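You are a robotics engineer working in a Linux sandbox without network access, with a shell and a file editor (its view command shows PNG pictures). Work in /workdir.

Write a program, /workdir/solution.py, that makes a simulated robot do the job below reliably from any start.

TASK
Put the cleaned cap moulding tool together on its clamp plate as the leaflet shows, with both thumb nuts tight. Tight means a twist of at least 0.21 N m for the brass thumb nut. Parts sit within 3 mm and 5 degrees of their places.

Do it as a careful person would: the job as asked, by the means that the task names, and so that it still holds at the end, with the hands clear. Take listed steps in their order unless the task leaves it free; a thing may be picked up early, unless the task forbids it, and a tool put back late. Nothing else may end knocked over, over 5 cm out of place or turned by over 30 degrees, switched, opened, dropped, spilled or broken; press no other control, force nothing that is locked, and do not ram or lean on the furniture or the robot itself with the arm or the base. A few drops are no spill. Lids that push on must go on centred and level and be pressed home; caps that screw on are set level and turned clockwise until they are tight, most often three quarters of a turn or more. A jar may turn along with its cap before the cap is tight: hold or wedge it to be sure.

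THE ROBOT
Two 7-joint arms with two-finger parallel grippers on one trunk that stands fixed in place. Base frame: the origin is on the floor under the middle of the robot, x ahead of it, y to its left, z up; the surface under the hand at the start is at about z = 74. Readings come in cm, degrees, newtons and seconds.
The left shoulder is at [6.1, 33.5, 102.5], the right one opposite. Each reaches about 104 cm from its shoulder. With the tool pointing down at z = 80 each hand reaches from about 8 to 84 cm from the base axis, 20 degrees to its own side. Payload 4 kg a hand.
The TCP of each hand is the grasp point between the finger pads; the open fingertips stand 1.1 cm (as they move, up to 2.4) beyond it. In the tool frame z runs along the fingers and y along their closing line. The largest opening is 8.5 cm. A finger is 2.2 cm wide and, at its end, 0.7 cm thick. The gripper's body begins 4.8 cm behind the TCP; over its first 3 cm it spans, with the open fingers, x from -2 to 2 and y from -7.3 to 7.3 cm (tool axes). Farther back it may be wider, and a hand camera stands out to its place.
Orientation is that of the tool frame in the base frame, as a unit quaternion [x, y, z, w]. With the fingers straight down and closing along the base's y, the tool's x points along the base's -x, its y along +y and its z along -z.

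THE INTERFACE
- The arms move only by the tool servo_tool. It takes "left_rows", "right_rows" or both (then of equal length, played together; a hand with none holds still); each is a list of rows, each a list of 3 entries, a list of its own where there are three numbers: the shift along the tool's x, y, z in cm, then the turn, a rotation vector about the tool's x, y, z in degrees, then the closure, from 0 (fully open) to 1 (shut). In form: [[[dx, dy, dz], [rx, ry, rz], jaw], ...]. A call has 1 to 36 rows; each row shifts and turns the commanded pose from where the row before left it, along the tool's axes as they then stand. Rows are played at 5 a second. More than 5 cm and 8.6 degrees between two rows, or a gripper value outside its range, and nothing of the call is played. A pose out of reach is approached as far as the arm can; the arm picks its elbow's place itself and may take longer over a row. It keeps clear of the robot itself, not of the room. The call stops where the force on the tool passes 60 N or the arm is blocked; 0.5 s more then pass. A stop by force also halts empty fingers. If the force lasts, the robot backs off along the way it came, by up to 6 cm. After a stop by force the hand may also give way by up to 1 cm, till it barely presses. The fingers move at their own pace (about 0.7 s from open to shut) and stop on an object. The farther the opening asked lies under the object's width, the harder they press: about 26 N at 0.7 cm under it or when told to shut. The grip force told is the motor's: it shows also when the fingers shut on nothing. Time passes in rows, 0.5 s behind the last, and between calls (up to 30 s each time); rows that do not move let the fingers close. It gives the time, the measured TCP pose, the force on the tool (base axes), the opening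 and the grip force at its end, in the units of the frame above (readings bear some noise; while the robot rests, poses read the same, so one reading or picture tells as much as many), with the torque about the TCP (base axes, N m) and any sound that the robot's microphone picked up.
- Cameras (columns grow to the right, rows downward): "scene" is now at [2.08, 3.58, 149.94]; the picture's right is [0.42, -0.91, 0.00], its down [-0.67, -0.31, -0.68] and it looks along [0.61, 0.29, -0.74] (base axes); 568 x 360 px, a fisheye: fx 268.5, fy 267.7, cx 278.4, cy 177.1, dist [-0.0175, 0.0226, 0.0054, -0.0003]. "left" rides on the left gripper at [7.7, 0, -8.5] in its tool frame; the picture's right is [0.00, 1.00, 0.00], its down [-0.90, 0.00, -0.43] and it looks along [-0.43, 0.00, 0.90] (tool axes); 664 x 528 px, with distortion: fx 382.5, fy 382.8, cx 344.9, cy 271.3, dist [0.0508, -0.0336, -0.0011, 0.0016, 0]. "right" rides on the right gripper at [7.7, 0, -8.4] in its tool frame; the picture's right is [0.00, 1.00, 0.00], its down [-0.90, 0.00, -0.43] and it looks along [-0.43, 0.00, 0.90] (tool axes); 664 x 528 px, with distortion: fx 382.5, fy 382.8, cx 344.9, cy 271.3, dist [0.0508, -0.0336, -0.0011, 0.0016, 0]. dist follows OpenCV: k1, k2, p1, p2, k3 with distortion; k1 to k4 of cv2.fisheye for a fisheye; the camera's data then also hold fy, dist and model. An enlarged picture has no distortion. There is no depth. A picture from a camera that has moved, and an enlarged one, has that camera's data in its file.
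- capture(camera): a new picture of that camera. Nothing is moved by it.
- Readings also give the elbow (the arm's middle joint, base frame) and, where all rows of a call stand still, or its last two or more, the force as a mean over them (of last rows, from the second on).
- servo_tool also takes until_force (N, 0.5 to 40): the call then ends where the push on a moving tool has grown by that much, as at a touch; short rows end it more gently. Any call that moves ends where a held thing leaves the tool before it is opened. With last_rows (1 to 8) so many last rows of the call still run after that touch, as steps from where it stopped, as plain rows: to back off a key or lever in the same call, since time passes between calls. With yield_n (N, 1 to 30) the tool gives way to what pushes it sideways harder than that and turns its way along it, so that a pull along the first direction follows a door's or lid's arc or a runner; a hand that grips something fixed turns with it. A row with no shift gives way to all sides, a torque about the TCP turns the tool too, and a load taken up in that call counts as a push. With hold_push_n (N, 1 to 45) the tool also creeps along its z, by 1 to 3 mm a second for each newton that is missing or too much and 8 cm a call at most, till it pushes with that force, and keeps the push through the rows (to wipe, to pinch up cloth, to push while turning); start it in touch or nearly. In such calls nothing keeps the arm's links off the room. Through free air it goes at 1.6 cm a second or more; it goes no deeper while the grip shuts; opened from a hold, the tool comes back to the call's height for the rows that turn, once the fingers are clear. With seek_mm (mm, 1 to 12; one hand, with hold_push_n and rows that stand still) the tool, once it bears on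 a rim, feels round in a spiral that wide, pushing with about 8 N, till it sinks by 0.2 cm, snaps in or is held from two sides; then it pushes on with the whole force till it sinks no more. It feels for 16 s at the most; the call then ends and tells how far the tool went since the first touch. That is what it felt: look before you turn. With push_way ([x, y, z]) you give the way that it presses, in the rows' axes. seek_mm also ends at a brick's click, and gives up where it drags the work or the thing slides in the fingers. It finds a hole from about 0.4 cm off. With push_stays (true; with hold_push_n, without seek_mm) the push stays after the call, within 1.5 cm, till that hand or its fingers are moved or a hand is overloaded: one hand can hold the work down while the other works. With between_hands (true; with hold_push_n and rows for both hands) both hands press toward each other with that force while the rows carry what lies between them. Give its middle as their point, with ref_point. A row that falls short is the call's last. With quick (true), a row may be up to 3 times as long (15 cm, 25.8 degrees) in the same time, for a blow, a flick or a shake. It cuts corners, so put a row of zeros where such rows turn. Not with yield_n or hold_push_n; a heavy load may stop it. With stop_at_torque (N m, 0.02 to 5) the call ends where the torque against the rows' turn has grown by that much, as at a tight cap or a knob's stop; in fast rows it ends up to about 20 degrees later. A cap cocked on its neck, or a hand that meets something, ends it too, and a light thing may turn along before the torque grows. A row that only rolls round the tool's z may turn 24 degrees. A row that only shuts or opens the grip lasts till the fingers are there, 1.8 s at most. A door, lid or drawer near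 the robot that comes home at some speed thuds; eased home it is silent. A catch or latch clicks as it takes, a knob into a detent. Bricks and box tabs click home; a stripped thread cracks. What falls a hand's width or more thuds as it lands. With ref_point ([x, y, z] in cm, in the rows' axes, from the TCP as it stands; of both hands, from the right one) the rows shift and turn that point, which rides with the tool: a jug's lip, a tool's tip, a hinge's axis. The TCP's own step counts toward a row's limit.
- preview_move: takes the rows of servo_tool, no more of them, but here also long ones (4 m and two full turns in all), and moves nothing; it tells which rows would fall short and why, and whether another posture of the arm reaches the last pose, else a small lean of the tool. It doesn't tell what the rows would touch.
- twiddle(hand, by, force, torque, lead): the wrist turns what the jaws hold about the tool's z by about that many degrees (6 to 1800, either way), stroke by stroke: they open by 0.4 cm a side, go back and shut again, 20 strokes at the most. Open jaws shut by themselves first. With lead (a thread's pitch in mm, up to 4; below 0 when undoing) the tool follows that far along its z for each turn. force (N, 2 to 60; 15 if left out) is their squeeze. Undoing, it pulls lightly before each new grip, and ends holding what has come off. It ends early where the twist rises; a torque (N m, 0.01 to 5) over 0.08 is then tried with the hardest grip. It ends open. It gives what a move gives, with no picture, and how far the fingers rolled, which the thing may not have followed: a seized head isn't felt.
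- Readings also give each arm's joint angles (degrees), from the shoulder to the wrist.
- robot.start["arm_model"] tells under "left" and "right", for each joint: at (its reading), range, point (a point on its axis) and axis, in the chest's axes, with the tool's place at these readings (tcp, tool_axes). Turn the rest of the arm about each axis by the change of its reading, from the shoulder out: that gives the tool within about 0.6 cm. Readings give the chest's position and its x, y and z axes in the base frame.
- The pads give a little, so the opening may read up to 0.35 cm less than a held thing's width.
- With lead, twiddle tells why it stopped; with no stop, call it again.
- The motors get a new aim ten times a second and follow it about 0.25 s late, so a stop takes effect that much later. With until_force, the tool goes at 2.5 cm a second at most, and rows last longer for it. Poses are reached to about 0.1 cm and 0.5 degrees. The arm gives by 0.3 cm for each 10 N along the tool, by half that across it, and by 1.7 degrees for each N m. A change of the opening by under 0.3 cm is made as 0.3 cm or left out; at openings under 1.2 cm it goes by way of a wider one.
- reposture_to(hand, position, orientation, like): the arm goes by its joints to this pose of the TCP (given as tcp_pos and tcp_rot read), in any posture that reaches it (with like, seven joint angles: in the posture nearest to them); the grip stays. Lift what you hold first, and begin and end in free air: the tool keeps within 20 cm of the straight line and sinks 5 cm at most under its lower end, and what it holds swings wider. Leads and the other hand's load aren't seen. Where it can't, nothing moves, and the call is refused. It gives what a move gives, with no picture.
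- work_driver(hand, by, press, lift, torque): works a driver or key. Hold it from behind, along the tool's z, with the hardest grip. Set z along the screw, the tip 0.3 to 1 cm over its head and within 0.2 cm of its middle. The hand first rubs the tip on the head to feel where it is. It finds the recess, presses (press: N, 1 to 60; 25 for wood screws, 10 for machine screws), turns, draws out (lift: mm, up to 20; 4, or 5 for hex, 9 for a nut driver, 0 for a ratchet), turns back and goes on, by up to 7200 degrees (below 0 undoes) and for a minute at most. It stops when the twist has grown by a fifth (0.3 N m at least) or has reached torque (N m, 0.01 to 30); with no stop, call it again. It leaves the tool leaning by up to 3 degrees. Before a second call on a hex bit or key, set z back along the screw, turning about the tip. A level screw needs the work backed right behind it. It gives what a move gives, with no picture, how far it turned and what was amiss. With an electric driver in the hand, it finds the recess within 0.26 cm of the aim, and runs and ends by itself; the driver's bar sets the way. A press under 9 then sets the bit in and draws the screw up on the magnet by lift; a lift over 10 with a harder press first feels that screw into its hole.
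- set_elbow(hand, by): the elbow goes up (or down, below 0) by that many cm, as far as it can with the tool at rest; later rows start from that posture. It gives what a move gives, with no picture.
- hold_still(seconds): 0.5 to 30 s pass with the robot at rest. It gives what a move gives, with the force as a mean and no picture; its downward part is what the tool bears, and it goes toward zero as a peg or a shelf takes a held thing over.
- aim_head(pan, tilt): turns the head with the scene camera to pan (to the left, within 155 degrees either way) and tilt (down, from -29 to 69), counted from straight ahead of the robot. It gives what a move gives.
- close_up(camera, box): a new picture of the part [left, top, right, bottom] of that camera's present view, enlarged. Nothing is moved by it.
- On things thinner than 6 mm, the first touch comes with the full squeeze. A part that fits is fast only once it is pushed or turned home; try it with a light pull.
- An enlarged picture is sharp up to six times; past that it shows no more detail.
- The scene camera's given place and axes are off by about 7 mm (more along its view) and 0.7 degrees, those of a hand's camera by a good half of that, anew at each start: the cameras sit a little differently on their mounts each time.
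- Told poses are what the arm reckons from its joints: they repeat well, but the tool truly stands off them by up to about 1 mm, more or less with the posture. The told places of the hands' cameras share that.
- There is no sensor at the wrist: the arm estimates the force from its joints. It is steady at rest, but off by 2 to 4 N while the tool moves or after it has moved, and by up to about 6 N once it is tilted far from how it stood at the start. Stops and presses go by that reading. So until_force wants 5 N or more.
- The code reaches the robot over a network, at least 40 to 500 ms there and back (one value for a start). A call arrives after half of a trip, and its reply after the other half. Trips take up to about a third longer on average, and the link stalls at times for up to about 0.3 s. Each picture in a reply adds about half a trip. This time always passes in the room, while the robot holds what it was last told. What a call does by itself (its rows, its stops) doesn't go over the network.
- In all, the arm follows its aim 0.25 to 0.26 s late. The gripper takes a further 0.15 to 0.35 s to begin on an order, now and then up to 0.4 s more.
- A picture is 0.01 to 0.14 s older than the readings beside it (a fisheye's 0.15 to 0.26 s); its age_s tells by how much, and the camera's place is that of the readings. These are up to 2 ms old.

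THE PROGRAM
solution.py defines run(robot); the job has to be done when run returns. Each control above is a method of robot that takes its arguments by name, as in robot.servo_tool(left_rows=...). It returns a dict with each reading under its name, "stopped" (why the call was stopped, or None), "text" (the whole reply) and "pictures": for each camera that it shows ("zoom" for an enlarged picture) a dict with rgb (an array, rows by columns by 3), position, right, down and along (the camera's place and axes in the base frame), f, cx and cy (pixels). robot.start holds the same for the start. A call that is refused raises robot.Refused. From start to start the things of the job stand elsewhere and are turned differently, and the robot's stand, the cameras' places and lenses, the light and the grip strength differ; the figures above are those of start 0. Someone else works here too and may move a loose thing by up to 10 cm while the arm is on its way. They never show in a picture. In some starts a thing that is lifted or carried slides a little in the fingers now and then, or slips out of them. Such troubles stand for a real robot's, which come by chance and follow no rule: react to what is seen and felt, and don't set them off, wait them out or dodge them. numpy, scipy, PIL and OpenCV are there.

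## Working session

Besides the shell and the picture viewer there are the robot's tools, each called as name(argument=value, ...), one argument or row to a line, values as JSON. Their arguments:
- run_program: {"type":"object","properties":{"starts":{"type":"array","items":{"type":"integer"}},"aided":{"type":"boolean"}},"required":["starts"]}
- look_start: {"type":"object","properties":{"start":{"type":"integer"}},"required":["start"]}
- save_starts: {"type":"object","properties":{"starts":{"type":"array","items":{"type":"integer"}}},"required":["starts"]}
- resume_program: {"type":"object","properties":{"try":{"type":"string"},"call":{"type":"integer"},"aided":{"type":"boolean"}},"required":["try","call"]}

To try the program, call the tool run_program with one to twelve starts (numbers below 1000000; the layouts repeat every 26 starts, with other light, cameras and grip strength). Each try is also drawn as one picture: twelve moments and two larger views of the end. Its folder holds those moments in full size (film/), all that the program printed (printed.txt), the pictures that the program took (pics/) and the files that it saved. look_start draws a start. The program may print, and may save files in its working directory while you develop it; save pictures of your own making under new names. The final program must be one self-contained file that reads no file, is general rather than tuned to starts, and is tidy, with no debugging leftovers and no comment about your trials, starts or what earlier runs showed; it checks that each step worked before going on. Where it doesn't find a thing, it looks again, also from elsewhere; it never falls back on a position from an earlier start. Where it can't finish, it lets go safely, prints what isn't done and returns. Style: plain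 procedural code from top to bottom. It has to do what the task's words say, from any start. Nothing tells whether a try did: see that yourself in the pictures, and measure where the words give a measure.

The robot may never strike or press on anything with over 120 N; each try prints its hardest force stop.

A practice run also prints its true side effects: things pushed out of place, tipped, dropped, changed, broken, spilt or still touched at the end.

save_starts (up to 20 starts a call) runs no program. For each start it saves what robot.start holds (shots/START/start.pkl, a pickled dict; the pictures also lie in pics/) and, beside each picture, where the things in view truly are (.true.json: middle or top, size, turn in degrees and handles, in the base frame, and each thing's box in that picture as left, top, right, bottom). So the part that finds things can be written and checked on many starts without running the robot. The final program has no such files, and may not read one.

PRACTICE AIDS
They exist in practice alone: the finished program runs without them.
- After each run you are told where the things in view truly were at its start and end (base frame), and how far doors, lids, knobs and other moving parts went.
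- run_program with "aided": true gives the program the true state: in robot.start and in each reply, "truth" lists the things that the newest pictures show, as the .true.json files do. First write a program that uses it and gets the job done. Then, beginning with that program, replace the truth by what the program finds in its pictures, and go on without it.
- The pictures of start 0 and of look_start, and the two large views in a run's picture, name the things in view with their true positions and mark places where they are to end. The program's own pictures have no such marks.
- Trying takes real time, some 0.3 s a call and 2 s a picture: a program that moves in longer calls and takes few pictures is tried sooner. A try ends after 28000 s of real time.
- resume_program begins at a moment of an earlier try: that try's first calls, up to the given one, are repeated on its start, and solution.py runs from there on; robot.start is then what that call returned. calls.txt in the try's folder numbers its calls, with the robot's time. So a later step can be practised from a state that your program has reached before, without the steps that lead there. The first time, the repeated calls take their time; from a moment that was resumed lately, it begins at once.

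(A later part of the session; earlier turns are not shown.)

```bash
cd /workdir; cat src/f_job.py
```

```text
# --------------------------------------------------------- looking for parts

PLATES = ("retainer plate", "cavity plate", "ejector plate", "core plate", "clamp plate")
SMALL = ("riser block", "locating ring", "cavity insert", "thumb nut", "stripper ring",
         "return spring", "core insert", "sprue bush", "pin holder", "bush holder", "ejector pin")
COUNTS = {name: len(seats) for name, seats, _, _ in STEPS} | {"pin holder": 2, "bush holder": 1}


def sweep(job, hand, places, height, points=None):
    """Views almost straight down from above these places, enlarged around the points if given."""
    take_turn(job, hand)
    set_gap(job, hand, FULL_GAP)
    views = []
    for x, y in places:
        camera = hand_pose((x, y, job.table + height), (90 * hand.side, 15, 0))
        hover(job, hand, camera @ pose(-CAMERA))
        views.append(look(job, hand, points))
    return views


def sweep_bench(job, near=54, far=70, offset=0):
    """Views of the whole bench, each hand taking its own half."""
    views = []
    for hand in job.hands:
        across = [hand.side * (y + offset) for y in (44, 29, 14, -1)]
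        places = [(near, y) for y in across] + [(far, y) for y in across[::-1]]
        views += sweep(job, hand, places, 31)
    return views


def survey(job):
    """Calibrate the hand cameras and find the clamp plate, the parts and what stands around."""
    views = sweep_bench(job)
    for hand in job.hands:
        own = [view for view in views if view.hand is hand]
        hand.white = mat_tint(own)
        align_on_fingers(hand, own)
    job.mat, job.bench = find_mat(views, job.table), find_bench(views, job.table)
    plates = []
    for name in PLATES:
        plates += find(job, views, name, 1, plates)
    if not plates or plates[-1].name != "clamp plate":
        views += sweep_bench(job, 47, 63, 7)
        plates += find(job, views, "clamp plate", 1, plates)
    if not plates or plates[-1].name != "clamp plate":
        raise Trouble("the clamp plate was not found")
    calibrate(job.hands, views, plates)
    clamp = plates.pop()
    job.table = job.mat.at[2, 3] = clamp.at[2, 3] - job.mat.shape.height
    job.assembly = [clamp] + [thing(name, clamp.at @ pose(place)) for name, place in POSTS]
    job.loose, job.around = plates, find_leaflet(job, views) + find_cloth(job, views)
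    job.around += [rib for plate in plates for rib in ribs_under(job, plate)]
    for name in SMALL:
        found = find(job, views, name, COUNTS[name], known(job))
        (job.around if is_holder(SHAPES[name]) else job.loose).extend(found)


def places_around(job, point):
    """The hand on that point's side, and places from which its camera sees all round the point."""
    x, y = np.clip(point[0], 40, 68), np.clip(point[1], -52, 52)
    hand = max(job.hands, key=lambda hand: hand.side * y - 4 * hand.parked)
    return hand, [(x + dx, y + dy * hand.side) for dx, dy in ((-7, 9), (3, 9), (3, -3), (-7, -3))]


def known(job):
    return job.assembly + job.loose + job.around


def inspect(job, name, patch):
    """Look closely at a patch from four places; gives the part of that name there, or None."""
    corners = patch[:3, 3] + grid((1, 1, 0), 1) * (SHAPES[name].radius + 1.5)
    views = sweep(job, *places_around(job, patch[:3, 3]), patch[2, 3] - job.table + 22, corners)
    fits = [match(job, views, name, patch, upright) for upright in (True, False)]
    fits = [item for item in fits if item and item.score > SEEN and stands_free(item, known(job))]
    return max(fits, key=lambda item: item.merit, default=None)


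def guesses(job, views, name):
    """Patches where a missing part may lie: where it matches, else where its colour shows."""
    found = find(job, views, name, 2, known(job))
    return ([pose(middle(item)) @ heading_of(item.at) for item in found]
            + candidates(job, views, name, 2, known(job)))


def search(job, name):
    """Look for a missing part: around where it was last seen, then over the whole bench."""
    sweeps = [lambda: sweep_bench(job, 50, 66, 7), lambda: sweep_bench(job, 36, 58, 14)]
    if name in job.last_seen:
        sweeps.insert(0, lambda: sweep(job, *places_around(job, job.last_seen[name]), 27))
    views, tried = [], []
    for more in sweeps:
        views += more()
        for patch in guesses(job, views, name):
            if all(np.linalg.norm(patch[:2, 3] - other[:2, 3]) > 1 for other in tried):
                tried.append(patch)
                item = inspect(job, name, patch)
                if item:
                    job.loose.append(item)
                    return


# ---------------------------------------------------- measuring from close by


def locate(job, hand, item):
    """Measure where a loose part lies and which way up; tells whether it is still there."""
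    holders, others = holders_of(job, item), without(job.assembly + job.loose, item)
    view = look(job, hand, np.vstack([hull(item) + (0.7, 0.7, 0), hull(item) - (0.7, 0.7, 0)]))
    rough, shape, fits = shrunk(view, middle(item)), item.shape, []
    level = abs(item.at[2, 2]) > 0.998
    lean = 0.1 if level else 3
    slack = (0.2, 0.2, 0.02 + lean / 50, lean, lean, 2 if shape.size or not level else 0.01)
    ways = [item.at]
    if level and shape.tiers and not shape.two_way and not holders:
        ways.append(item.at @ flip(shape))
    for at in ways:
        group = [thing(item.name, at)] + holders
        shift, _ = best_shift([rough], group, grid((0.7, 0.7, 0), 0.06), blockers_in(view, others))
        change, score = refine([view], moved(group, pose(shift)), slack, others)
        fits.append((score, change @ shifted(at, shift)))
    score, item.at = max(fits, key=lambda fit: fit[0])
    return score > SEEN


def measure_held(job, hand, view):
    """Measure how the part sits in the fingers, which leave it free only in their own plane.

    A spring has no level rim to measure by, so it is taken to sit as it was gripped.
    """
    item, tried = hand.held, []
    if item.name == "return spring":
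        return
    rough, pads = shrunk(view, middle(item)), hand.tool @ pose(UP * (tip_depth(hand.gap) - 0.5))
    shifts = grid((0.8, 0, 1.1), 0.06) @ hand.tool[:3, :3].T
    for angle in np.arange(-7, 8) * min(4, 12 / item.shape.radius):
        turned = moved([item], pads @ pose(turn=(0, angle, 0)) @ inverse(pads))
        shift, score = best_shift([rough], turned, shifts, blockers_in(view, []))
        tried.append((score, thing(item.name, shifted(turned[0].at, shift))))
    slid = max(tried, key=lambda both: both[0])[1]
    fits = []
    for guess, loose, handicap in ((item, 1, 0), (slid, 4, 0.1)):
        slack = (0.06 * loose, 0.04, 0.03 * loose, 0.15, 0.5 * loose, 0.2)
        change, score = refine([view], [guess], slack, job.assembly, reach=0.15, frame=hand.tool)
        fits.append((score - handicap, change @ guess.at))
    score, item.at = max(fits, key=lambda fit: fit[0])
    hand.hold = inverse(hand.tool) @ item.at
    if score < 0.2:
        raise Trouble(f"the {item.name} is not seen where it should sit in the fingers")


def measure_assembly(job, view, others, turn):
    """Measure where the assembly stands, as this hand sees it; tells whether it was seen there."""
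    rough, fits = shrunk(view, middle(job.assembly[-1])), []
    shift, _ = best_shift([rough], job.assembly, grid((0.5, 0.5, 0), 0.04), blockers_in(view, others))
    for start in (np.eye(4), pose(shift)):
        change, score = refine([view], moved(job.assembly, start),
                               (0.15, 0.15, 0.03, 0.005, 0.005, turn), others, reach=0.15)
        fits.append((score, change @ start))
    score, change = max(fits, key=lambda fit: fit[0])
    if score > LIKELY:
        job.assembly = moved(job.assembly, change)
    return score > LIKELY


def refind_assembly(job, hand):
    """Look from higher up for the assembly, which has been moved."""
    hover(job, hand, shifted(hand.aim, UP * 8))
    view, clamp, tried = look(job, hand), job.assembly[0].at, []
    blockers = blockers_in(view, [hand.held] if hand.held else [])
    for angle in np.arange(-30, 31, 1.5):
        turned = moved(job.assembly, clamp @ spin(angle) @ inverse(clamp))
        shift, score = best_shift([view], turned, grid((11, 11, 0), 0.15), blockers)
        tried.append((score, moved(turned, pose(shift))))
    score, assembly = max(tried, key=lambda both: both[0])
    change, score = refine([view], assembly, (0.3, 0.3, 0.03, 0.005, 0.005, 1), blockers, 0.3)
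    if score < LIKELY:
        raise Trouble("the assembly is not seen where it stood")
    job.assembly = moved(assembly, change)


def view_of_seat(job, hand, item, seat, highest=0.0):
    """A view of a part, also if it stands so much higher, together with what is around its seat."""
    around = carry(job.assembly[0].at @ seat, grid((2.6, 2.6, 0), 2.5))
    part = [hull(item) + UP * height for height in (-0.5, highest + 0.5)]
    return look(job, hand, np.vstack(part + [around]))


def height_over_seat(job, hand, name, seat, highest=0.0):
    """How high such a part is seen over that seat, up to the highest, or None if none is seen.

    Edges of the assembly that show where the part would hide them count against it.
    """
    item = thing(name, job.assembly[0].at @ seat)
    view = view_of_seat(job, hand, item, seat, highest)
    measure_assembly(job, view, [item], 0.1)
    home, fits = job.assembly[0].at @ seat, []
    for height in np.arange(0, highest + 0.01, 0.15):
        item.at = shifted(home, UP * height)
        change, score = refine([view], [item], (0.02, 0.02, 0.04, 0.2, 0.2, 0.2), job.assembly, 0.12)
        fits.append((score, change @ item.at))
    score, item.at = max(fits, key=lambda fit: fit[0])
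    points, tangents = seen_edges(view, job.assembly, blockers_in(view, []))
    behind = hidden(view, points, [item])
    score -= quality([view], [(points[behind], tangents[behind])], np.eye(4)) / 2
    return item.at[2, 3] - home[2, 3] if score > SEEN else None


def check_seat(job, name, seat, highest):
    """Look at a seat from above, if need be from two sides; gives height_over_seat."""
    point = middle(thing(name, job.assembly[0].at @ seat)) + UP * highest
    hand = places_around(job, point)[0]
    take_turn(job, hand)
    set_gap(job, hand, FULL_GAP)
    for yaw in (90, 135):
        hover(job, hand, hand_pose(point, (yaw * hand.side, 0, 0)) @ pose(-8 * UP))
        height = height_over_seat(job, hand, name, seat, highest)
        if height is not None:
            return height
    return None


# ------------------------------------------------------------ moving the parts


def is_home(name, height):
    """Whether a part so high over its seat counts as in it. A spring falls home along its pin."""
    return height < (0.9 if name == "return spring" else 0.3)


def give_up_place(job, item, reason):
    """Forget where a part lies, so that it is looked for again."""
    job.loose, job.last_seen[item.name] = without(job.loose, item), middle(item)
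    raise Trouble(reason)


def descend(job, hand, goal):
    """Bring open fingers down to the goal; tells whether they got there, or all but."""
    for step in (0.4, 0.2):
        glide(job, hand, goal, step, until_force=8)
        if np.linalg.norm(hand.tool[:3, 3] - goal[:3, 3]) < 0.3:
            return True
    return False


def pick(job, item, move):
    """Take a part up. Its place is measured again from just above it."""
    hand, grip, planned = move.hand, move.grip, item.at
    take_turn(job, hand)
    set_gap(job, hand, grip.width + SPARE)
    hover(job, hand, item.at @ move.source @ grip.at @ pose(-5 * UP))
    if not locate(job, hand, item):
        give_up_place(job, item, f"the {item.name} is no longer where it was")
    if lean_of(inverse(planned) @ item.at) > 12:
        raise Trouble(f"the {item.name} lies otherwise than it seemed from afar")
    goal = item.at @ move.source @ grip.at
    hover(job, hand, goal)
    if not descend(job, hand, goal):
        give_up_place(job, item, f"the fingers met something beside the {item.name}")
    set_gap(job, hand, 0)
    if not -0.38 < hand.gap - grip.width < 0.15:
        set_gap(job, hand, grip.width + SPARE)
        give_up_place(job, item, f"the fingers missed the {item.name}")
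    job.loose = without(job.loose, item)
    hand.held, hand.hold, hand.width = item, inverse(hand.tool) @ item.at @ move.source, grip.width
    # The pads have turned the part square to themselves and drawn it to the middle.
    hand.hold[:3, :3], hand.hold[1, 3] = grip.at[:3, :3].T, inverse(grip.at)[1, 3]
    item.at = hand.tool @ hand.hold


def release(job, hand):
    """Open the fingers a little, and rise to where the camera sees the part."""
    job.last_seen[hand.held.name], hand.held = middle(hand.held), None
    set_gap(job, hand, hand.width + SPARE)
    hover(job, hand, hand.aim @ pose(-5 * UP))


def set_down(job, hand, goal):
    """Put the held part on the bench. One that does not stand on its foot may roll away."""
    item = hand.held
    hover(job, hand, goal @ inverse(hand.hold))
    glide(job, hand, shifted(goal @ inverse(hand.hold), -0.1 * UP), 0.15, until_force=5)
    release(job, hand)
    if lean_of(goal) < 25:
        item.at = pose(middle(item)) @ heading_of(goal)
        item.at = resting(item, hull(thing(item.name, goal))[:, 2].min())
        job.loose.append(item)


def let_go(job):
    """Set down what a hand still holds: on a free spot, or else on what is below it."""
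    for hand in job.hands:
        if hand.held:
            goal = plan_rest(job, hand)
            if goal is None:
                glide(job, hand, shifted(hand.aim, -20 * UP), 0.3, until_force=6)
                release(job, hand)
            else:
                set_down(job, hand, goal)


def over_seat(job, hand, seat, height):
    """The tool's pose that has the held part so high over its seat."""
    return shifted(job.assembly[0].at @ seat @ inverse(hand.hold), UP * height)


def line_up(job, hand, seat, clear):
    """Measure the held part and its seat in one picture, and bring the part over the seat.

    A plate waits beside the assembly for the picture, so as not to hide it.
    """
    item = hand.held
    for _ in range(3):
        aside = job.assembly[0].at[:3, 1] * 9 * is_plate(item.shape)
        hover(job, hand, shifted(over_seat(job, hand, seat, clear + 1.5), -aside * np.sign(aside[0])))
        view, hold = view_of_seat(job, hand, item, seat), hand.hold
        measure_held(job, hand, view)
        if not measure_assembly(job, view, [item], 0.4 if item.shape.size else 0.1):
            refind_assembly(job, hand)
        elif lean_of(inverse(hold) @ hand.hold) < 3:
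            break
    hover(job, hand, over_seat(job, hand, seat, clear + 1.5))


def lowest_hold(job, hand, seat, clear):
    """The part's pose at which the fingertips come down on the plates; from there it slides home."""
    plates = [item for item in job.assembly if item.shape.size]
    for height in np.arange(0, min(0.85, clear - 0.3), 0.1):
        tool = over_seat(job, hand, seat, height + 0.1)
        if distances(plates, carry(tool, hand_points(hand.width, 4)), 1).min() > 0.02:
            room = distances(job.assembly, carry(tool, hand_points(hand.width + SPARE)), 1).min()
            if room > -0.15 and strain(hand, tool).max() < 1.05:
                return shifted(seat, UP * height)
    raise Trouble(f"the {hand.held.name} has slid too far in the fingers")


def height_left(job, hand, seat):
    return hand.tool[2, 3] - over_seat(job, hand, seat, 0)[2, 3]


def press_down(job, hand, seat, step, force):
    """Go straight down until the held part bears."""
    way = over_seat(job, hand, seat, -0.25)[2, 3] - hand.aim[2, 3]
    glide(job, hand, shifted(hand.aim, UP * way), step, until_force=force)


def lower(job, hand, seat, clear):
    """Lower the held part till it bears, feeling for its guides; tells whether it is home."""
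    item = hand.held
    glide(job, hand, over_seat(job, hand, seat, clear + 0.5), 0.5)
    press_down(job, hand, seat, 0.2, 8)
    for seeks_left in (2, 1, 0):
        if not is_home(item.name, height_left(job, hand, seat)):
            press_down(job, hand, seat, 0.12, 10)
        if not is_home(item.name, height_left(job, hand, seat)):
            measure_held(job, hand, view_of_seat(job, hand, item, seat))
        height = height_left(job, hand, seat)
        if is_home(item.name, height):
            return True
        if seeks_left:
            play(job, hand, [hand.aim] * 3, hold_push_n=10, seek_mm=3,
                 push_way=(-hand.tool[2, :3]).tolist())
            hand.aim = hand.tool
        if height_left(job, hand, seat) > height - 0.15:
            break
    return False


def insert(job, hand, seat, entry):
    """Bring the held part into its seat, which is a pose on the clamp plate."""
    for _ in range(3):
        line_up(job, hand, seat, entry - seat[2, 3])
        lowest = lowest_hold(job, hand, seat, entry - seat[2, 3])
        if lower(job, hand, lowest, entry - lowest[2, 3]):
            return
    raise Trouble(f"the {hand.held.name} did not go home")


def screw_down(job, hand, seat):
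    """Turn the nut that sits on its thread till it is down on the plate and takes the torque."""
    job.last_seen["thumb nut"], hand.held = middle(hand.held), None
    for _ in range(8):
        stopped = read(job, job.robot.twiddle(hand=hand.name, by=1800, force=20, lead=NUT_PITCH,
                                              torque=NUT_TORQUE))
        hand.aim, hand.jaw = hand.tool, 1 - hand.gap / FULL_GAP
        if stopped:
            hover(job, hand, hand.aim @ pose(-5 * UP))
            height = height_over_seat(job, hand, "thumb nut", seat, 1.8)
            if height is None:
                raise Trouble("the thumb nut is not seen on its stud")
            if is_home("thumb nut", height) and "torque" in stopped:
                return
        place = carry(job.assembly[0].at @ seat, UP * (NUT_TRAVEL + tip_depth(hand.width)))
        descend(job, hand, shifted(hand.aim, place - hand.aim[:3, 3]))
    raise Trouble("the thumb nut did not come tight")


def choose(job, name, seat):
    """The loose parts of that name: first one on the seat, then the one most to the seat's side."""
    frame = inverse(job.assembly[0].at)
    return sorted((item for item in job.loose if item.name == name),
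                  key=lambda item: (off_seat(job, seat, middle(item)) > 2,
                                    -seat[0, 3] * carry(frame, middle(item))[0]))


def off_seat(job, seat, point):
    """How far that point is from the seat's axis."""
    return np.linalg.norm((carry(job.assembly[0].at, seat[:3, 3]) - point)[:2])


def recover(job, name, seat, entry):
    """Look for a missing part, over its seat if it was last seen there; tells whether it is home."""
    if name in job.last_seen and off_seat(job, seat, job.last_seen[name]) < 4:
        height = check_seat(job, name, seat, entry - seat[2, 3])
        if height is not None:
            if is_home(name, height) and name != "thumb nut":
                return True
            job.loose.append(thing(name, shifted(job.assembly[0].at @ seat, UP * height)))
            return False
    search(job, name)
    return False


def deliver(job, item, move, seat, entry):
    """Pick a part up and fit it; tells whether it is then seen in its seat."""
    hand, turned = move.hand, seat @ heading_of(inverse(job.assembly[0].at) @ move.goal)
    pick(job, item, move)
    if item.name != "thumb nut":
        insert(job, hand, turned, entry)
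        release(job, hand)
        return height_over_seat(job, hand, item.name, seat) is not None
    if off_seat(job, seat, middle(item)) > 0.5:
        insert(job, hand, shifted(turned, UP * NUT_TRAVEL), entry)
    screw_down(job, hand, seat)
    return True


def advance(job, name, seat, entry):
    """Take a part of that name to its seat, or else to a handier place; tells if it is home."""
    missing = sum(item.name == name for item in job.loose + job.assembly) < COUNTS[name]
    if missing and recover(job, name, seat, entry):
        return True
    parts = choose(job, name, seat)
    if not parts:
        raise Trouble(f"no {name} was found")
    for item in parts:
        ways = ways_to_take(job, item)
        move = plan_seating(job, item, ways, seat, entry)
        if move:
            return deliver(job, item, move, seat, entry)
        move = plan_relay(job, item, ways)
        if move:
            pick(job, item, move)
            set_down(job, move.hand, move.goal)
            return False
    give_up_place(job, parts[0], f"no grip was found for the {name}")


def fit_part(job, name, seat, entry):
    """Bring one part of that name into its seat, trying again after mishaps."""
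    for _ in range(10):
        try:
            let_go(job)
            if advance(job, name, seat, entry):
                job.assembly.append(thing(name, job.assembly[0].at @ seat))
                return
        except (Trouble, job.robot.Refused) as trouble:
            print(f"Trying again: {trouble}.")
    raise Trouble(f"the {name} could not be fitted")


# ------------------------------------------------------------------- the job


def begin(robot):
    """The record of the job: the two hands and what is known of the bench."""
    job = Record(robot=robot, hands=[], table=74.0, mat=None, bench=None, assembly=[], loose=[],
                 around=[], last_seen={})
    for name, side in (("right", -1), ("left", 1)):
        job.hands.append(Record(
            name=name, side=side, shoulder=robot.start["chest position"] + SHOULDER * (1, side, 1),
            lens=robot.start["pictures"][name], mount=np.eye(4), white=None, jaw=0.0, held=None,
            parked=False))
    read(job, robot.start)
    for hand in job.hands:
        hand.aim, hand.eye = hand.tool, inverse(hand.tool) @ told_pose(hand.lens)
    return job


def stand_clear(job):
    """Let go of everything and take both hands away from the work."""
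    for _ in range(3):
        try:
            let_go(job)
            for hand in job.hands:
                if not hand.parked:
                    park(job, hand)
            return
        except (Trouble, job.robot.Refused) as trouble:
            print(f"While standing clear: {trouble}.")


def run(robot):
    job = begin(robot)
    to_do = [(name, pose((x, 0, level)), entry) for name, seats, level, entry in STEPS for x in seats]
    try:
        survey(job)
        while to_do:
            fit_part(job, *to_do[0])
            to_do.pop(0)
        print("The tool is assembled and both thumb nuts are tight.")
    except (Trouble, robot.Refused) as trouble:
        print(f"Stopped: {trouble}. Not fitted: {', '.join(name for name, _, _ in to_do)}.")
    stand_clear(job)
```

```bash
cd /workdir; cat src/a_model.py src/e_plan.py
```

```text
"""Assemble the cap moulding tool on its clamp plate, in the leaflet's order.

The hand cameras survey the bench and are calibrated on the plates and on the
fingertips. Each part is then measured where it lies, again in the fingers, and
against its seat, before it is lowered under a force guard and checked.
Lengths are in cm and angles in degrees. A pose is a 4 x 4 matrix; a part's own
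frame has its origin in the middle of its underside and z pointing up.
"""
from functools import lru_cache
from itertools import product
from types import SimpleNamespace as Record

import cv2
import numpy as np
from scipy.spatial.transform import Rotation

# ---------------------------------------------------------------- the parts


def solid(tint, size=None, tiers=(), holes=(), bevel=0.0, two_way=False):
    """A block (size) or a turned part (tiers of radius, foot, top), less its holes.

    A hole is x, y, radius, foot, top. A two-way part may be fitted either way up.
    """
    if size:
        half, height = np.array(size[:2]) / 2, size[2]
    else:
        half, height = np.full(2, max(tier[0] for tier in tiers)), tiers[-1][2]
    return Record(tint=tint, size=size, tiers=tiers, holes=holes, bevel=bevel, two_way=two_way,
                  half=half, height=height,
                  radius=float(np.hypot(np.hypot(*half) if size else half[0], height / 2)))


def pair(x, y, radius, foot, top):
    return [(x, y, radius, foot, top), (-x, -y, radius, foot, top)]


SHAPES = {
    "mat": solid("mat", (74, 31, 1.2)),
    "leaflet": solid("steel", (43, 0.6, 30)),
    "rib": solid("mat", (0.6, 3.6, 0.8)),
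    "clamp plate": solid("steel", (24, 7.6, 1.4), bevel=0.1),
    "pillar": solid("steel", tiers=[(0.6, 0, 7.0), (0.39, 7.35, 9.3)], bevel=0.08),
    "guide pin": solid("steel", tiers=[(0.4, 0, 3.8)], bevel=0.18),
    "dowel": solid("steel", tiers=[(0.3, 0, 0.8)], bevel=0.15),
    "pin holder": solid("shade", tiers=[(1.3, 0, 1.2)], holes=[(0, 0, 0.88, 0, 1.2)],
                        two_way=True),
    "bush holder": solid("shade", tiers=[(1.0, 0, 1.2)], holes=[(0, 0, 0.59, 0, 1.2)],
                         two_way=True),
    "riser block": solid("blue", (3, 5.6, 4), two_way=True,
                         holes=[(0, 0, 0.63, 0, 4)] + pair(0, 1.9, 0.33, 0, 4)),
    "ejector plate": solid("black", (14.4, 5, 1),
                           holes=pair(6, 0, 0.43, 0, 1) + pair(3.6, 0, 0.84, 0.5, 1)),
    "ejector pin": solid("steel", tiers=[(0.8, 0, 0.48), (0.4, 0.48, 6.5)], bevel=0.18),
    "retainer plate": solid("red", (14.4, 5, 0.8), two_way=True,
                            holes=pair(6, 0, 0.425, 0, 0.8) + pair(3.6, 0, 0.445, 0, 0.8)),
    "return spring": solid("green", tiers=[(0.745, 0, 2.05)], holes=[(0, 0, 0.48, 0, 2.05)],
                           two_way=True),
    "core plate": solid("steel", (21, 5.6, 1.6),
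                        holes=pair(9, 0, 0.62, 0, 1.6) + pair(3.6, 0, 1.33, 0.9, 1.6)
                        + pair(3.6, 0, 0.44, 0, 0.9)),
    "core insert": solid("steel", tiers=[(1.3, 0, 0.7), (0.9, 0.7, 2.1)], bevel=0.14,
                         holes=[(0, 0, 0.43, 0, 2.1)]),
    "stripper ring": solid("copper", tiers=[(1.35, 0, 0.9)], holes=[(0, 0, 0.935, 0, 0.9)],
                           bevel=0.08, two_way=True),
    "cavity plate": solid("brass", (21, 5.6, 2),
                          holes=pair(9, 0, 0.62, 0, 2) + pair(3.6, 0, 1.43, 0, 2)
                          + [(0, 0, 0.52, 0, 2)]),
    "sprue bush": solid("steel", tiers=[(0.5, 0, 1.8), (0.8, 1.8, 3.3)], bevel=0.135,
                        holes=[(0, 0, 0.21, 0, 3.3)]),
    "cavity insert": solid("black", tiers=[(1.28, 0, 0.1), (1.4, 0.1, 1.08), (1.7, 1.08, 2.04)],
                           holes=[(0, 0, 1.07, 0, 0.5)], bevel=0.08),
    "locating ring": solid("blue", tiers=[(1.6, 0, 1.05)], holes=[(0, 0, 0.836, 0, 1.05)],
                           bevel=0.06, two_way=True),
    "thumb nut": solid("brass", tiers=[(0.8, 0, 0.48), (1.48, 0.48, 1.52)], bevel=0.08,
                       holes=[(0, 0, 0.43, 0, 1.52)]),
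}

# What stands on the clamp plate from the start: name and place in the plate's frame.
POSTS = ([("pillar", (x, 0, 1.4)) for x in (-9, 9)]
         + [("guide pin", (x, 0, 1.4)) for x in (-6, 6)]
         + [("dowel", (x, y, 1.4)) for x in (-9, 9) for y in (-1.9, 1.9)])

# The leaflet: part, its seats along the clamp plate, the height of its underside
# there, and the height at which it first meets what guides it.
STEPS = [
    ("riser block", (-9, 9), 1.4, 10.7),
    ("ejector plate", (0,), 1.4, 5.2),
    ("ejector pin", (-3.6, 3.6), 1.9, 2.4),
    ("retainer plate", (0,), 2.4, 8.4),
    ("return spring", (-6, 6), 3.2, 5.2),
    ("core plate", (0,), 5.4, 10.7),
    ("core insert", (-3.6, 3.6), 6.3, 8.4),
    ("stripper ring", (-3.6, 3.6), 7.0, 8.4),
    ("cavity plate", (0,), 7.0, 10.7),
    ("sprue bush", (0,), 7.2, 9.0),
    ("cavity insert", (-3.6, 3.6), 7.92, 9.0),
    ("locating ring", (0,), 9.0, 10.5),
    ("thumb nut", (-9, 9), 9.0, 10.7),
]

NUT_PITCH, NUT_TRAVEL = 1.25, 0.76  # mm a turn; cm from the thread's start down to the plate
NUT_TORQUE = 0.4  # N m, well over the 0.21 that count as tight

# Colours as log(red / green), log(blue / green) and log(green), each less the mat's.
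TINTS = {
    "mat": (0, 0, 0), "wood": (0.37, -0.2, 0), "steel": (0.2, 0.12, 0.05),
    "black": (0.21, 0.14, -0.95), "blue": (-0.15, 0.59, -0.4), "red": (1.08, 0.02, -0.6),
    "copper": (0.66, -0.39, -0.6), "brass": (0.4, -0.56, -0.1), "green": (-0.5, -0.37, -0.5),
    "shade": (-0.04, -0.02, -0.8),
}
LABEL = {tint: number for number, tint in enumerate(TINTS)}
UNSEEN = len(TINTS)

# ----------------------------------------------------------------- geometry

UP = np.array([0.0, 0.0, 1.0])


def pose(position=(0, 0, 0), turn=(0, 0, 0)):
    """The pose with this position and this rotation vector."""
    matrix = np.eye(4)
    matrix[:3, :3] = Rotation.from_rotvec(turn, degrees=True).as_matrix()
    matrix[:3, 3] = position
    return matrix


def spin(angle):
    return pose(turn=(0, 0, angle))


def inverse(matrix):
    return np.linalg.inv(matrix)


def carry(matrix, points):
    return np.asarray(points, float) @ matrix[:3, :3].T + matrix[:3, 3]


def turn_of(matrix):
    return Rotation.from_matrix(matrix[:3, :3]).as_rotvec(degrees=True)


def lean_of(matrix):
    """The angle between a pose's z and the vertical."""
    return float(np.degrees(np.arccos(np.clip(matrix[2, 2], -1, 1))))


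def heading_of(matrix):
    """The turn about the vertical that points x the same way as this pose does."""
    return spin(np.degrees(np.arctan2(matrix[1, 0], matrix[0, 0])))


def shifted(matrix, shift):
    return pose(shift) @ matrix


def thing(name, at, shape=None):
    return Record(name=name, at=at, shape=shape or SHAPES[name])


def flip(shape):
    """The change that turns a part over where it stands."""
    return pose(UP * shape.height, (180, 0, 0))


def is_plate(shape):
    return bool(shape.half[0] > 5)


def is_holder(shape):
    return shape.tint == "shade"


def without(items, item):
    return [other for other in items if other is not item]


def middle(item):
    return carry(item.at, (0, 0, item.shape.height / 2))


def moved(items, change):
    return [thing(item.name, change @ item.at, item.shape) for item in items]


def prism(side, z, foot, top):
    """Signed distance to an upright prism, from the signed distance to its side."""
    end = np.maximum(foot - z, z - top)
    return np.minimum(np.maximum(side, end), 0) + np.hypot(np.maximum(side, 0), np.maximum(end, 0))


def distance(item, points):
    """Signed distance from points to a thing's surface."""
    shape = item.shape
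    x, y, z = ((points - item.at[:3, 3]) @ item.at[:3, :3]).astype(np.float32).T
    if shape.size:
        side = prism(np.abs(x) - shape.half[0], y, -shape.half[1], shape.half[1])
        gap = prism(side, z, 0, shape.height)
    else:
        radius = np.hypot(x, y)
        tiers = [prism(radius - r, z, foot, top) for r, foot, top in shape.tiers]
        bevel = (radius - shape.tiers[-1][0] + z - shape.height + shape.bevel) * 0.707
        gap = np.min(tiers[:-1] + [np.maximum(tiers[-1], bevel)], axis=0)
    for hole_x, hole_y, r, foot, top in shape.holes:
        foot, top = (foot if foot > 0 else -9), (top if top < shape.height else top + 9)
        wall = np.hypot(x - hole_x, y - hole_y) - r
        gap = np.maximum(gap, -np.maximum(wall, np.maximum(foot - z - 0.03, z - top - 0.03)))
    return gap


def distances(items, points, limit):
    """For each point, the distance to the nearest of the things, up to the limit."""
    nearest = np.full(len(points), float(limit))
    low, high = points.min(0, initial=np.inf), points.max(0, initial=-np.inf)
    for item in items:
        centre, reach = middle(item), item.shape.radius + limit
        if np.all(centre + reach > low) and np.all(centre - reach < high):
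            near = np.flatnonzero(((points - centre) ** 2).sum(1) < reach ** 2)
            nearest[near] = np.minimum(nearest[near], distance(item, points[near]))
    return nearest


def ring(x, y, z, radius, spacing):
    count = int(np.clip(2 * np.pi * radius / spacing, 12, 64))
    angle = np.arange(count) * 2 * np.pi / count
    cos, sin = np.cos(angle), np.sin(angle)
    return np.c_[x + radius * cos, y + radius * sin, z + 0 * cos], np.c_[-sin, cos, 0 * cos]


def line(start, end, spacing):
    start, way = np.array(start, float), np.subtract(end, start)
    length = np.linalg.norm(way)
    count = int(np.clip(length / spacing, 1, 60))
    along = (np.arange(count)[:, None] + 0.5) / count
    return start + along * way, np.tile(way / length, (count, 1))


def joined(curves):
    return np.vstack([curve[0] for curve in curves]), np.vstack([curve[1] for curve in curves])


def rims(foot, top, bevel, fine):
    """Inset and height of the edges around a side. From afar a bevel shows as one edge."""
    if bevel and fine:
        return [(0, foot), (0, top - bevel), (bevel, top)]
    return [(0, foot), (bevel / 2, top - bevel / 2)]


def edges(item, eye, spacing, fine=True):
    """Points and tangents along a thing's edges, and along its contour as seen from the eye."""
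    shape, curves = item.shape, []
    eye = carry(inverse(item.at), eye)
    if shape.size:
        signs = np.array([(-1, -1), (1, -1), (1, 1), (-1, 1)])
        for inset, z in rims(0, shape.height, shape.bevel, fine):
            corners = signs * (shape.half - inset)
            curves += [line((*a, z), (*b, z), spacing) for a, b in zip(corners, np.roll(corners, 1, 0))]
        curves += [line((*a, 0), (*a, shape.height - shape.bevel), spacing) for a in signs * shape.half]
    for r, foot, top in shape.tiers:
        bevel = shape.bevel if top == shape.height else 0
        curves += [ring(0, 0, z, r - inset, spacing) for inset, z in rims(foot, top, bevel, fine)]
        if np.hypot(*eye[:2]) > r:
            for side in (-1, 1):
                angle = np.arctan2(eye[1], eye[0]) + side * np.arccos(r / np.hypot(*eye[:2]))
                x, y = r * np.cos(angle), r * np.sin(angle)
                curves.append(line((x, y, foot), (x, y, top - bevel), spacing))
    for x, y, r, foot, top in shape.holes:
        curves += [ring(x, y, z, r, spacing) for z in (foot, top)]
    points, tangents = joined(curves)
    return carry(item.at, points), tangents @ item.at[:3, :3].T


def hull(item):
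    """Points spread over the outside of a thing."""
    points = edges(item, carry(item.at, (0, 0, 50)), 0.5, fine=False)[0]
    axis = carry(item.at, np.linspace(0, item.shape.height, 7)[:, None] * UP)
    return np.vstack([points, axis])


def resting(item, level):
    """The thing's pose, raised or lowered so that its lowest point is at that level."""
    return shifted(item.at, UP * (level - hull(item)[:, 2].min()))


# ----------------------------------------------------------------- the hand

CAMERA = np.array([7.7, 0, -8.5])
PAD_HALF, PAD_THICK, PAD_CORNER = 1.1, 0.65, 0.5


def tip_depth(gap):
    """How far the fingertips stand beyond the TCP at this opening."""
    return np.sqrt(5.71 ** 2 - (gap / 2 - 0.49) ** 2) - 3.18


def hand_blocks(gap):
    """The hand as blocks in the tool frame, fingers first; each is x, y and z from and to."""
    tip, pad = tip_depth(gap), gap / 2
    finger = [(-PAD_HALF, PAD_HALF, pad, pad + 0.7, tip - 3.75, tip),
              (-0.8, 0.8, pad + 0.7, pad + 1.45, tip - 3.75, tip - 0.55),
              (-1.4, 1.4, pad + 0.3, pad + 3.1, tip - 5.2, tip - 3.7),
              (-1.75, 1.75, min(pad, 1.5), pad + 3.3, tip - 6.6, tip - 4.5),
              (-1.75, 1.75, 1.5, max(pad + 3.3, 6.3), -8.6, tip - 6.2)]
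    mirrored = [(x0, x1, -y1, -y0, z0, z1) for x0, x1, y0, y1, z0, z1 in finger]
    body = [(-1.9, 1.9, -3.7, 3.7, -9, -4.8), (-3.7, 3.7, -3.7, 3.7, -15, -8.9),
            (3.7, 9.9, -1.4, 1.4, -11, -7.7), (-5.5, -3.7, -1.8, 1.8, -11.8, -7.9),
            (0, 8, -4.5, 4.5, -15, -12.4), (-4.7, 4.7, -4.7, 4.7, -30, -15)]
    return [block for both in zip(finger, mirrored) for block in both] + body


@lru_cache(maxsize=32)
def hand_points(gap, blocks=None):
    """Points spread over the hand, or over its first blocks, closest on the fingers."""
    points = []
    for number, block in enumerate(hand_blocks(gap)[:blocks]):
        spacing = 0.45 if number < 4 else 0.8 if number < 11 else 1.4
        spans = list(zip(block[::2], block[1::2]))
        axes = [np.linspace(a, b, int(np.ceil((b - a) / spacing)) + 1) for a, b in spans]
        grid = np.stack(np.meshgrid(*axes), -1).reshape(-1, 3)
        points.append(grid[((grid == block[::2]) | (grid == block[1::2])).any(1)])
    return np.vstack(points)


def finger_things(tool, gap):
    """The fingers as things, for what they hide from the hand's camera."""
    return [thing("finger", tool @ pose(((x0 + x1) / 2, (y0 + y1) / 2, z0)),
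                  solid("black", (x1 - x0 + 0.06, y1 - y0 + 0.06, z1 - z0 + 0.03)))
            for x0, x1, y0, y1, z0, z1 in hand_blocks(gap)[:8]]


def fingertip_edges(gap):
    """The contour of both fingertips in the tool frame, as the hand's camera sees it."""
    tip, curves = tip_depth(gap), []
    flat, bend = PAD_HALF - PAD_CORNER, tip - PAD_CORNER
    arc = np.radians(np.linspace(10, 80, 7))
    crest_x, crest_z = flat + 0.68 * PAD_CORNER, bend + 0.73 * PAD_CORNER
    for side in (-1, 1):
        inner, outer = side * gap / 2, side * (gap / 2 + PAD_THICK)
        curves += [line((-PAD_HALF, inner, bend), (-PAD_HALF, inner, tip - 3), 0.2),
                   line((flat, inner, tip), (-flat, inner, tip), 0.15),
                   line((crest_x, inner, crest_z), (crest_x, outer, crest_z), 0.07),
                   (np.c_[-flat - PAD_CORNER * np.cos(arc), inner + 0 * arc,
                          bend + PAD_CORNER * np.sin(arc)],
                    np.c_[np.sin(arc), 0 * arc, np.cos(arc)])]
    return joined(curves)


# ----------------------------------------------------------- choosing a grip

SPARE = 1.0  # the fingers come and go this much wider than the part
OVERREACH = 0.5  # where there is room, they go this far past a narrow band for a safer hold
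TILTS = (-41, 56)  # of the tool about the closing line, within which the hand clears the bench


def contact_length(tool, width, foot, top):
    """The length of a part's axis, between those heights, that lies between the pads."""
    x, _, z = carry(inverse(tool), np.linspace(foot, top, 60)[:, None] * UP).T
    beyond = np.maximum([np.abs(x) - PAD_HALF + PAD_CORNER, z - tip_depth(width) + PAD_CORNER], 0)
    return (top - foot) * np.mean(np.hypot(*beyond) < PAD_CORNER)


@lru_cache
def grips(name):
    """Ways to hold a part: the tool's pose in its frame, the width, the tilt to its axis, a cost.

    The pads' corners go so deep along a band of the part, and so far past its axis.
    As a last resort, a turned part that lies on its side is taken by its end faces.
    """
    shape, found = SHAPES[name], []
    bands = [(0, 2 * r, foot, top) for r, foot, top in shape.tiers if top - foot > 0.6]
    bands = bands or [(90 * side, shape.size[1 - side], 0, shape.height) for side in (0, 1)]
    tilts = range(-90, 91, 10) if shape.two_way else range(-170, 181, 10)
    for (quarter, width, foot, top), tilt in product(bands, tilts):
        if width + SPARE > FULL_GAP:
            continue
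        turned, slant = hand_pose((0, 0, 0), (0, tilt, 0)), min(abs(tilt), 180 - abs(tilt))
        across, along = np.sign(round(turned[0, 2], 3)), (-1 if abs(tilt) <= 90 else 1)
        corners = carry(turned, [(x, 0, tip_depth(width)) for x in (-PAD_HALF, PAD_HALF)])
        start = top if along < 0 else foot
        full = min(top - foot - 0.03, 2 + slant / 40)
        depths = [full - less for less in (0, 0.2, 0.5, 0.9)]
        depths += [full + OVERREACH * times for times in range(1, 2 + slant // 25) if full < 1.2]
        for depth, past in product(depths, (1.5, 0.8, 0.45) if slant > 20 else (1.5,)):
            x = across * (past - max(across * corners[:, 0]))
            z = start + along * (depth - max(along * corners[:, 2]))
            tool = spin(quarter) @ pose((x, 0, z)) @ turned
            contact = contact_length(tool, width, *sorted((start, start + along * depth)))
            room = distance(thing(name, inverse(tool)), hand_points(width + 0.1)).min()
            if min(contact, contact_length(tool, width, foot, top)) > 0.5 and room > 0:
                found.append(Record(at=tool, width=width, tilt=tilt, slant=slant, contact=contact))
    best = min(2, max(grip.contact for grip in found if not grip.tilt))
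    for grip in found:
        grip.cost = (grip.slant / 25) ** 2 + 4 * max(0, 1 - grip.contact / best)
    for past in (1.2, 0.8, 0.45) if shape.tiers else ():
        tool = pose(UP * shape.height / 2, (90, 0, 0)) @ pose(UP * (past - tip_depth(shape.height)))
        found.append(Record(at=tool, width=shape.height, tilt=90, contact=past, cost=14 - past))
    return found


def spins(shape, step=15):
    """The turns about its own axis that leave a part looking the same."""
    return [spin(angle) for angle in range(0, 360, 180 if shape.size else step)]


def best_place(hand, grip, places, rise, things, limit):
    """Among these poses of a part, the one where the hand has most ease and room, with its cost.

    The hand must also reach so much higher. Gives no pose if all cost more than the limit.
    """
    tools, best = np.array([place for place, _ in places]) @ grip.at, None
    tilt, roll = np.degrees(np.arcsin(np.clip(tools[:, 2, :2].T, -1, 1)))
    worst = np.maximum(strain(hand, tools), strain(hand, shifted(tools, UP * rise)))
    away = np.arccos(np.clip(-hand.side * tools[:, 1, 0], -1, 1))
    costs = np.array([cost for _, cost in places]) + 2 * worst ** 2 + (roll / 5) ** 2 + away / 7
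    able = (tools[:, 2, 2] < 0) & (tilt > TILTS[0]) & (tilt < TILTS[1]) & (abs(roll) < 20) & (worst < 1)
    points = np.vstack([hand_points(grip.width + SPARE), hand_points(grip.width, 4)])
    for number in sorted(np.flatnonzero(able), key=costs.__getitem__):
        if costs[number] >= limit:
            break
        there = carry(tools[number], points)
        if distances(things, there + UP * 0.1, 0.1).min() > 0.03:
            beside = distances(things, there + UP * 0.7, 0.8).min()
            cost = costs[number] + 5 * (0.8 - beside) ** 2
            if beside > 0.15 and cost < limit:
                best, limit = places[number][0], cost
    return best, limit


def ways_to_take(job, item):
    """How a part can be taken where it lies: hand, grip and the part's turn, the cheapest first."""
    things, turns, ways = without(standing(job), item), spins(item.shape), []
    turns += [flip(item.shape) @ turn for turn in turns if item.shape.two_way]
    for hand, grip in product(job.hands, grips(item.name)):
        source, cost = best_place(hand, grip, [(item.at @ turn, 0) for turn in turns], 5, things, 14)
        if source is not None:
            ways.append(Record(hand=hand, grip=grip, source=inverse(item.at) @ source,
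                               cost=cost + grip.cost + 0.2 * hand.parked))
    return sorted(ways, key=lambda way: way.cost)


def plan(job, item, ways, goals, rise, limit):
    """The cheapest of these ways that takes the part to one of the goals (pose and cost), or None."""
    best, things = None, without(standing(job), item)
    for way in ways:
        if way.cost < limit:
            goal, cost = best_place(way.hand, way.grip, goals, rise, things, limit - way.cost)
            if goal is not None:
                limit = way.cost + cost
                best = Record(hand=way.hand, grip=way.grip, source=way.source, goal=goal, cost=limit)
    return best


def plan_seating(job, item, ways, seat, entry):
    """A way to take a part straight to its seat, or None. A nut needs the hand along its axis."""
    heights, guide = [(0, 0)], entry - seat[2, 3]
    if item.name == "thumb nut":
        heights, ways = [(NUT_TRAVEL, 0)], [way for way in ways if not way.grip.tilt]
    elif guide > 1:
        heights.append((OVERREACH, 0.5))
    goals = [(job.assembly[0].at @ shifted(seat, UP * height) @ turn, cost)
             for height, cost in heights for turn in spins(item.shape)]
    return plan(job, item, ways, goals, guide + 2, 10)


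def free_spots(job, item):
    """Level places with room for the part and the fingers, those handiest for both hands first."""
    things, spots = without(standing(job)[2:], item), []
    frame = job.assembly[0].at
    outline = body(thing(item.name, np.eye(4)))
    for shift in grid((24, 24, 0), 2.0):
        place = shifted(frame, shift)
        edge = distance(job.mat, np.array([[*place[:2, 3], job.table + 0.6]]))[0]
        corners = np.abs(carry(inverse(job.mat.at) @ place, outline))[:, :2] - job.mat.shape.half
        inside = cv2.pointPolygonTest(job.bench, place[:2, 3].tolist(), True)
        if corners.max() < -2.5 or (corners.max(1).min() > 3.5 and inside > 7):
            place[2, 3] = job.table + job.mat.shape.height * (edge < 0)
            room = distances(things, carry(place, outline), 5).min()
            if room > 2.5:
                spots.append((np.hypot(place[0, 3] - 48, place[1, 3] / 2) - 3 * room, place))
    return [place for _, place in sorted(spots, key=lambda both: both[0])]


def rests(item, spot, leans):
    """Poses in which a part may be let go at that spot, each with a cost."""
    goals, axes = [], [(0, 1, 0)] + [(1, 0, 0)] * bool(item.shape.size)
    for lean, axis in product(sorted({*leans, *np.negative(leans)}), np.array(axes)):
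        tipped = thing(item.name, pose(turn=lean * axis) @ pose(-UP * item.shape.height / 2))
        at = resting(tipped, 0)
        goals += [(spot @ spin(angle) @ at, (lean % 90 and abs(lean)) / 12)
                  for angle in range(0, 360, 180 if is_plate(item.shape) else 45)]
    return goals


def safe_leans(shape):
    """The leans from which a part falls back on its foot."""
    tipping = np.degrees(np.arctan2(shape.tiers[0][0] if shape.tiers else 0, shape.height / 2))
    return [lean for lean in (0, 10, 20) if lean <= 0.4 * tipping]


def plan_relay(job, item, ways):
    """A way to set a part down in a handier place or the right way up, or None.

    A part that cannot be stood up at once is first laid on its side, pointing to left or right.
    """
    lean = lean_of(item.at)
    spots = [spot for spot in free_spots(job, item)
             if lean > 10 or np.linalg.norm(spot[:2, 3] - item.at[:2, 3]) > 5][:60:10]
    choices = [rests(item, spot, safe_leans(item.shape)) for spot in spots if lean < 120]
    choices += [[goal for goal in rests(item, spot, [90]) if abs(goal[0][1, 2]) > 0.95]
                for spot in spots if lean > 45]
    for goals in choices:
        move = plan(job, item, ways, goals, 4, 45)
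        if move:
            return move
    return None


def plan_rest(job, hand):
    """A pose in which the held part can be set down, as it now sits in the fingers, or None."""
    item, grip = hand.held, Record(at=inverse(hand.hold), width=hand.width)
    spots = free_spots(job, item)[:90:3]
    for leans in (safe_leans(item.shape), [30, 60, 90, 120, 150, 180]):
        for spot in spots:
            goal, _ = best_place(hand, grip, rests(item, spot, leans), 4, standing(job), 99)
            if goal is not None:
                return goal
    return None
```

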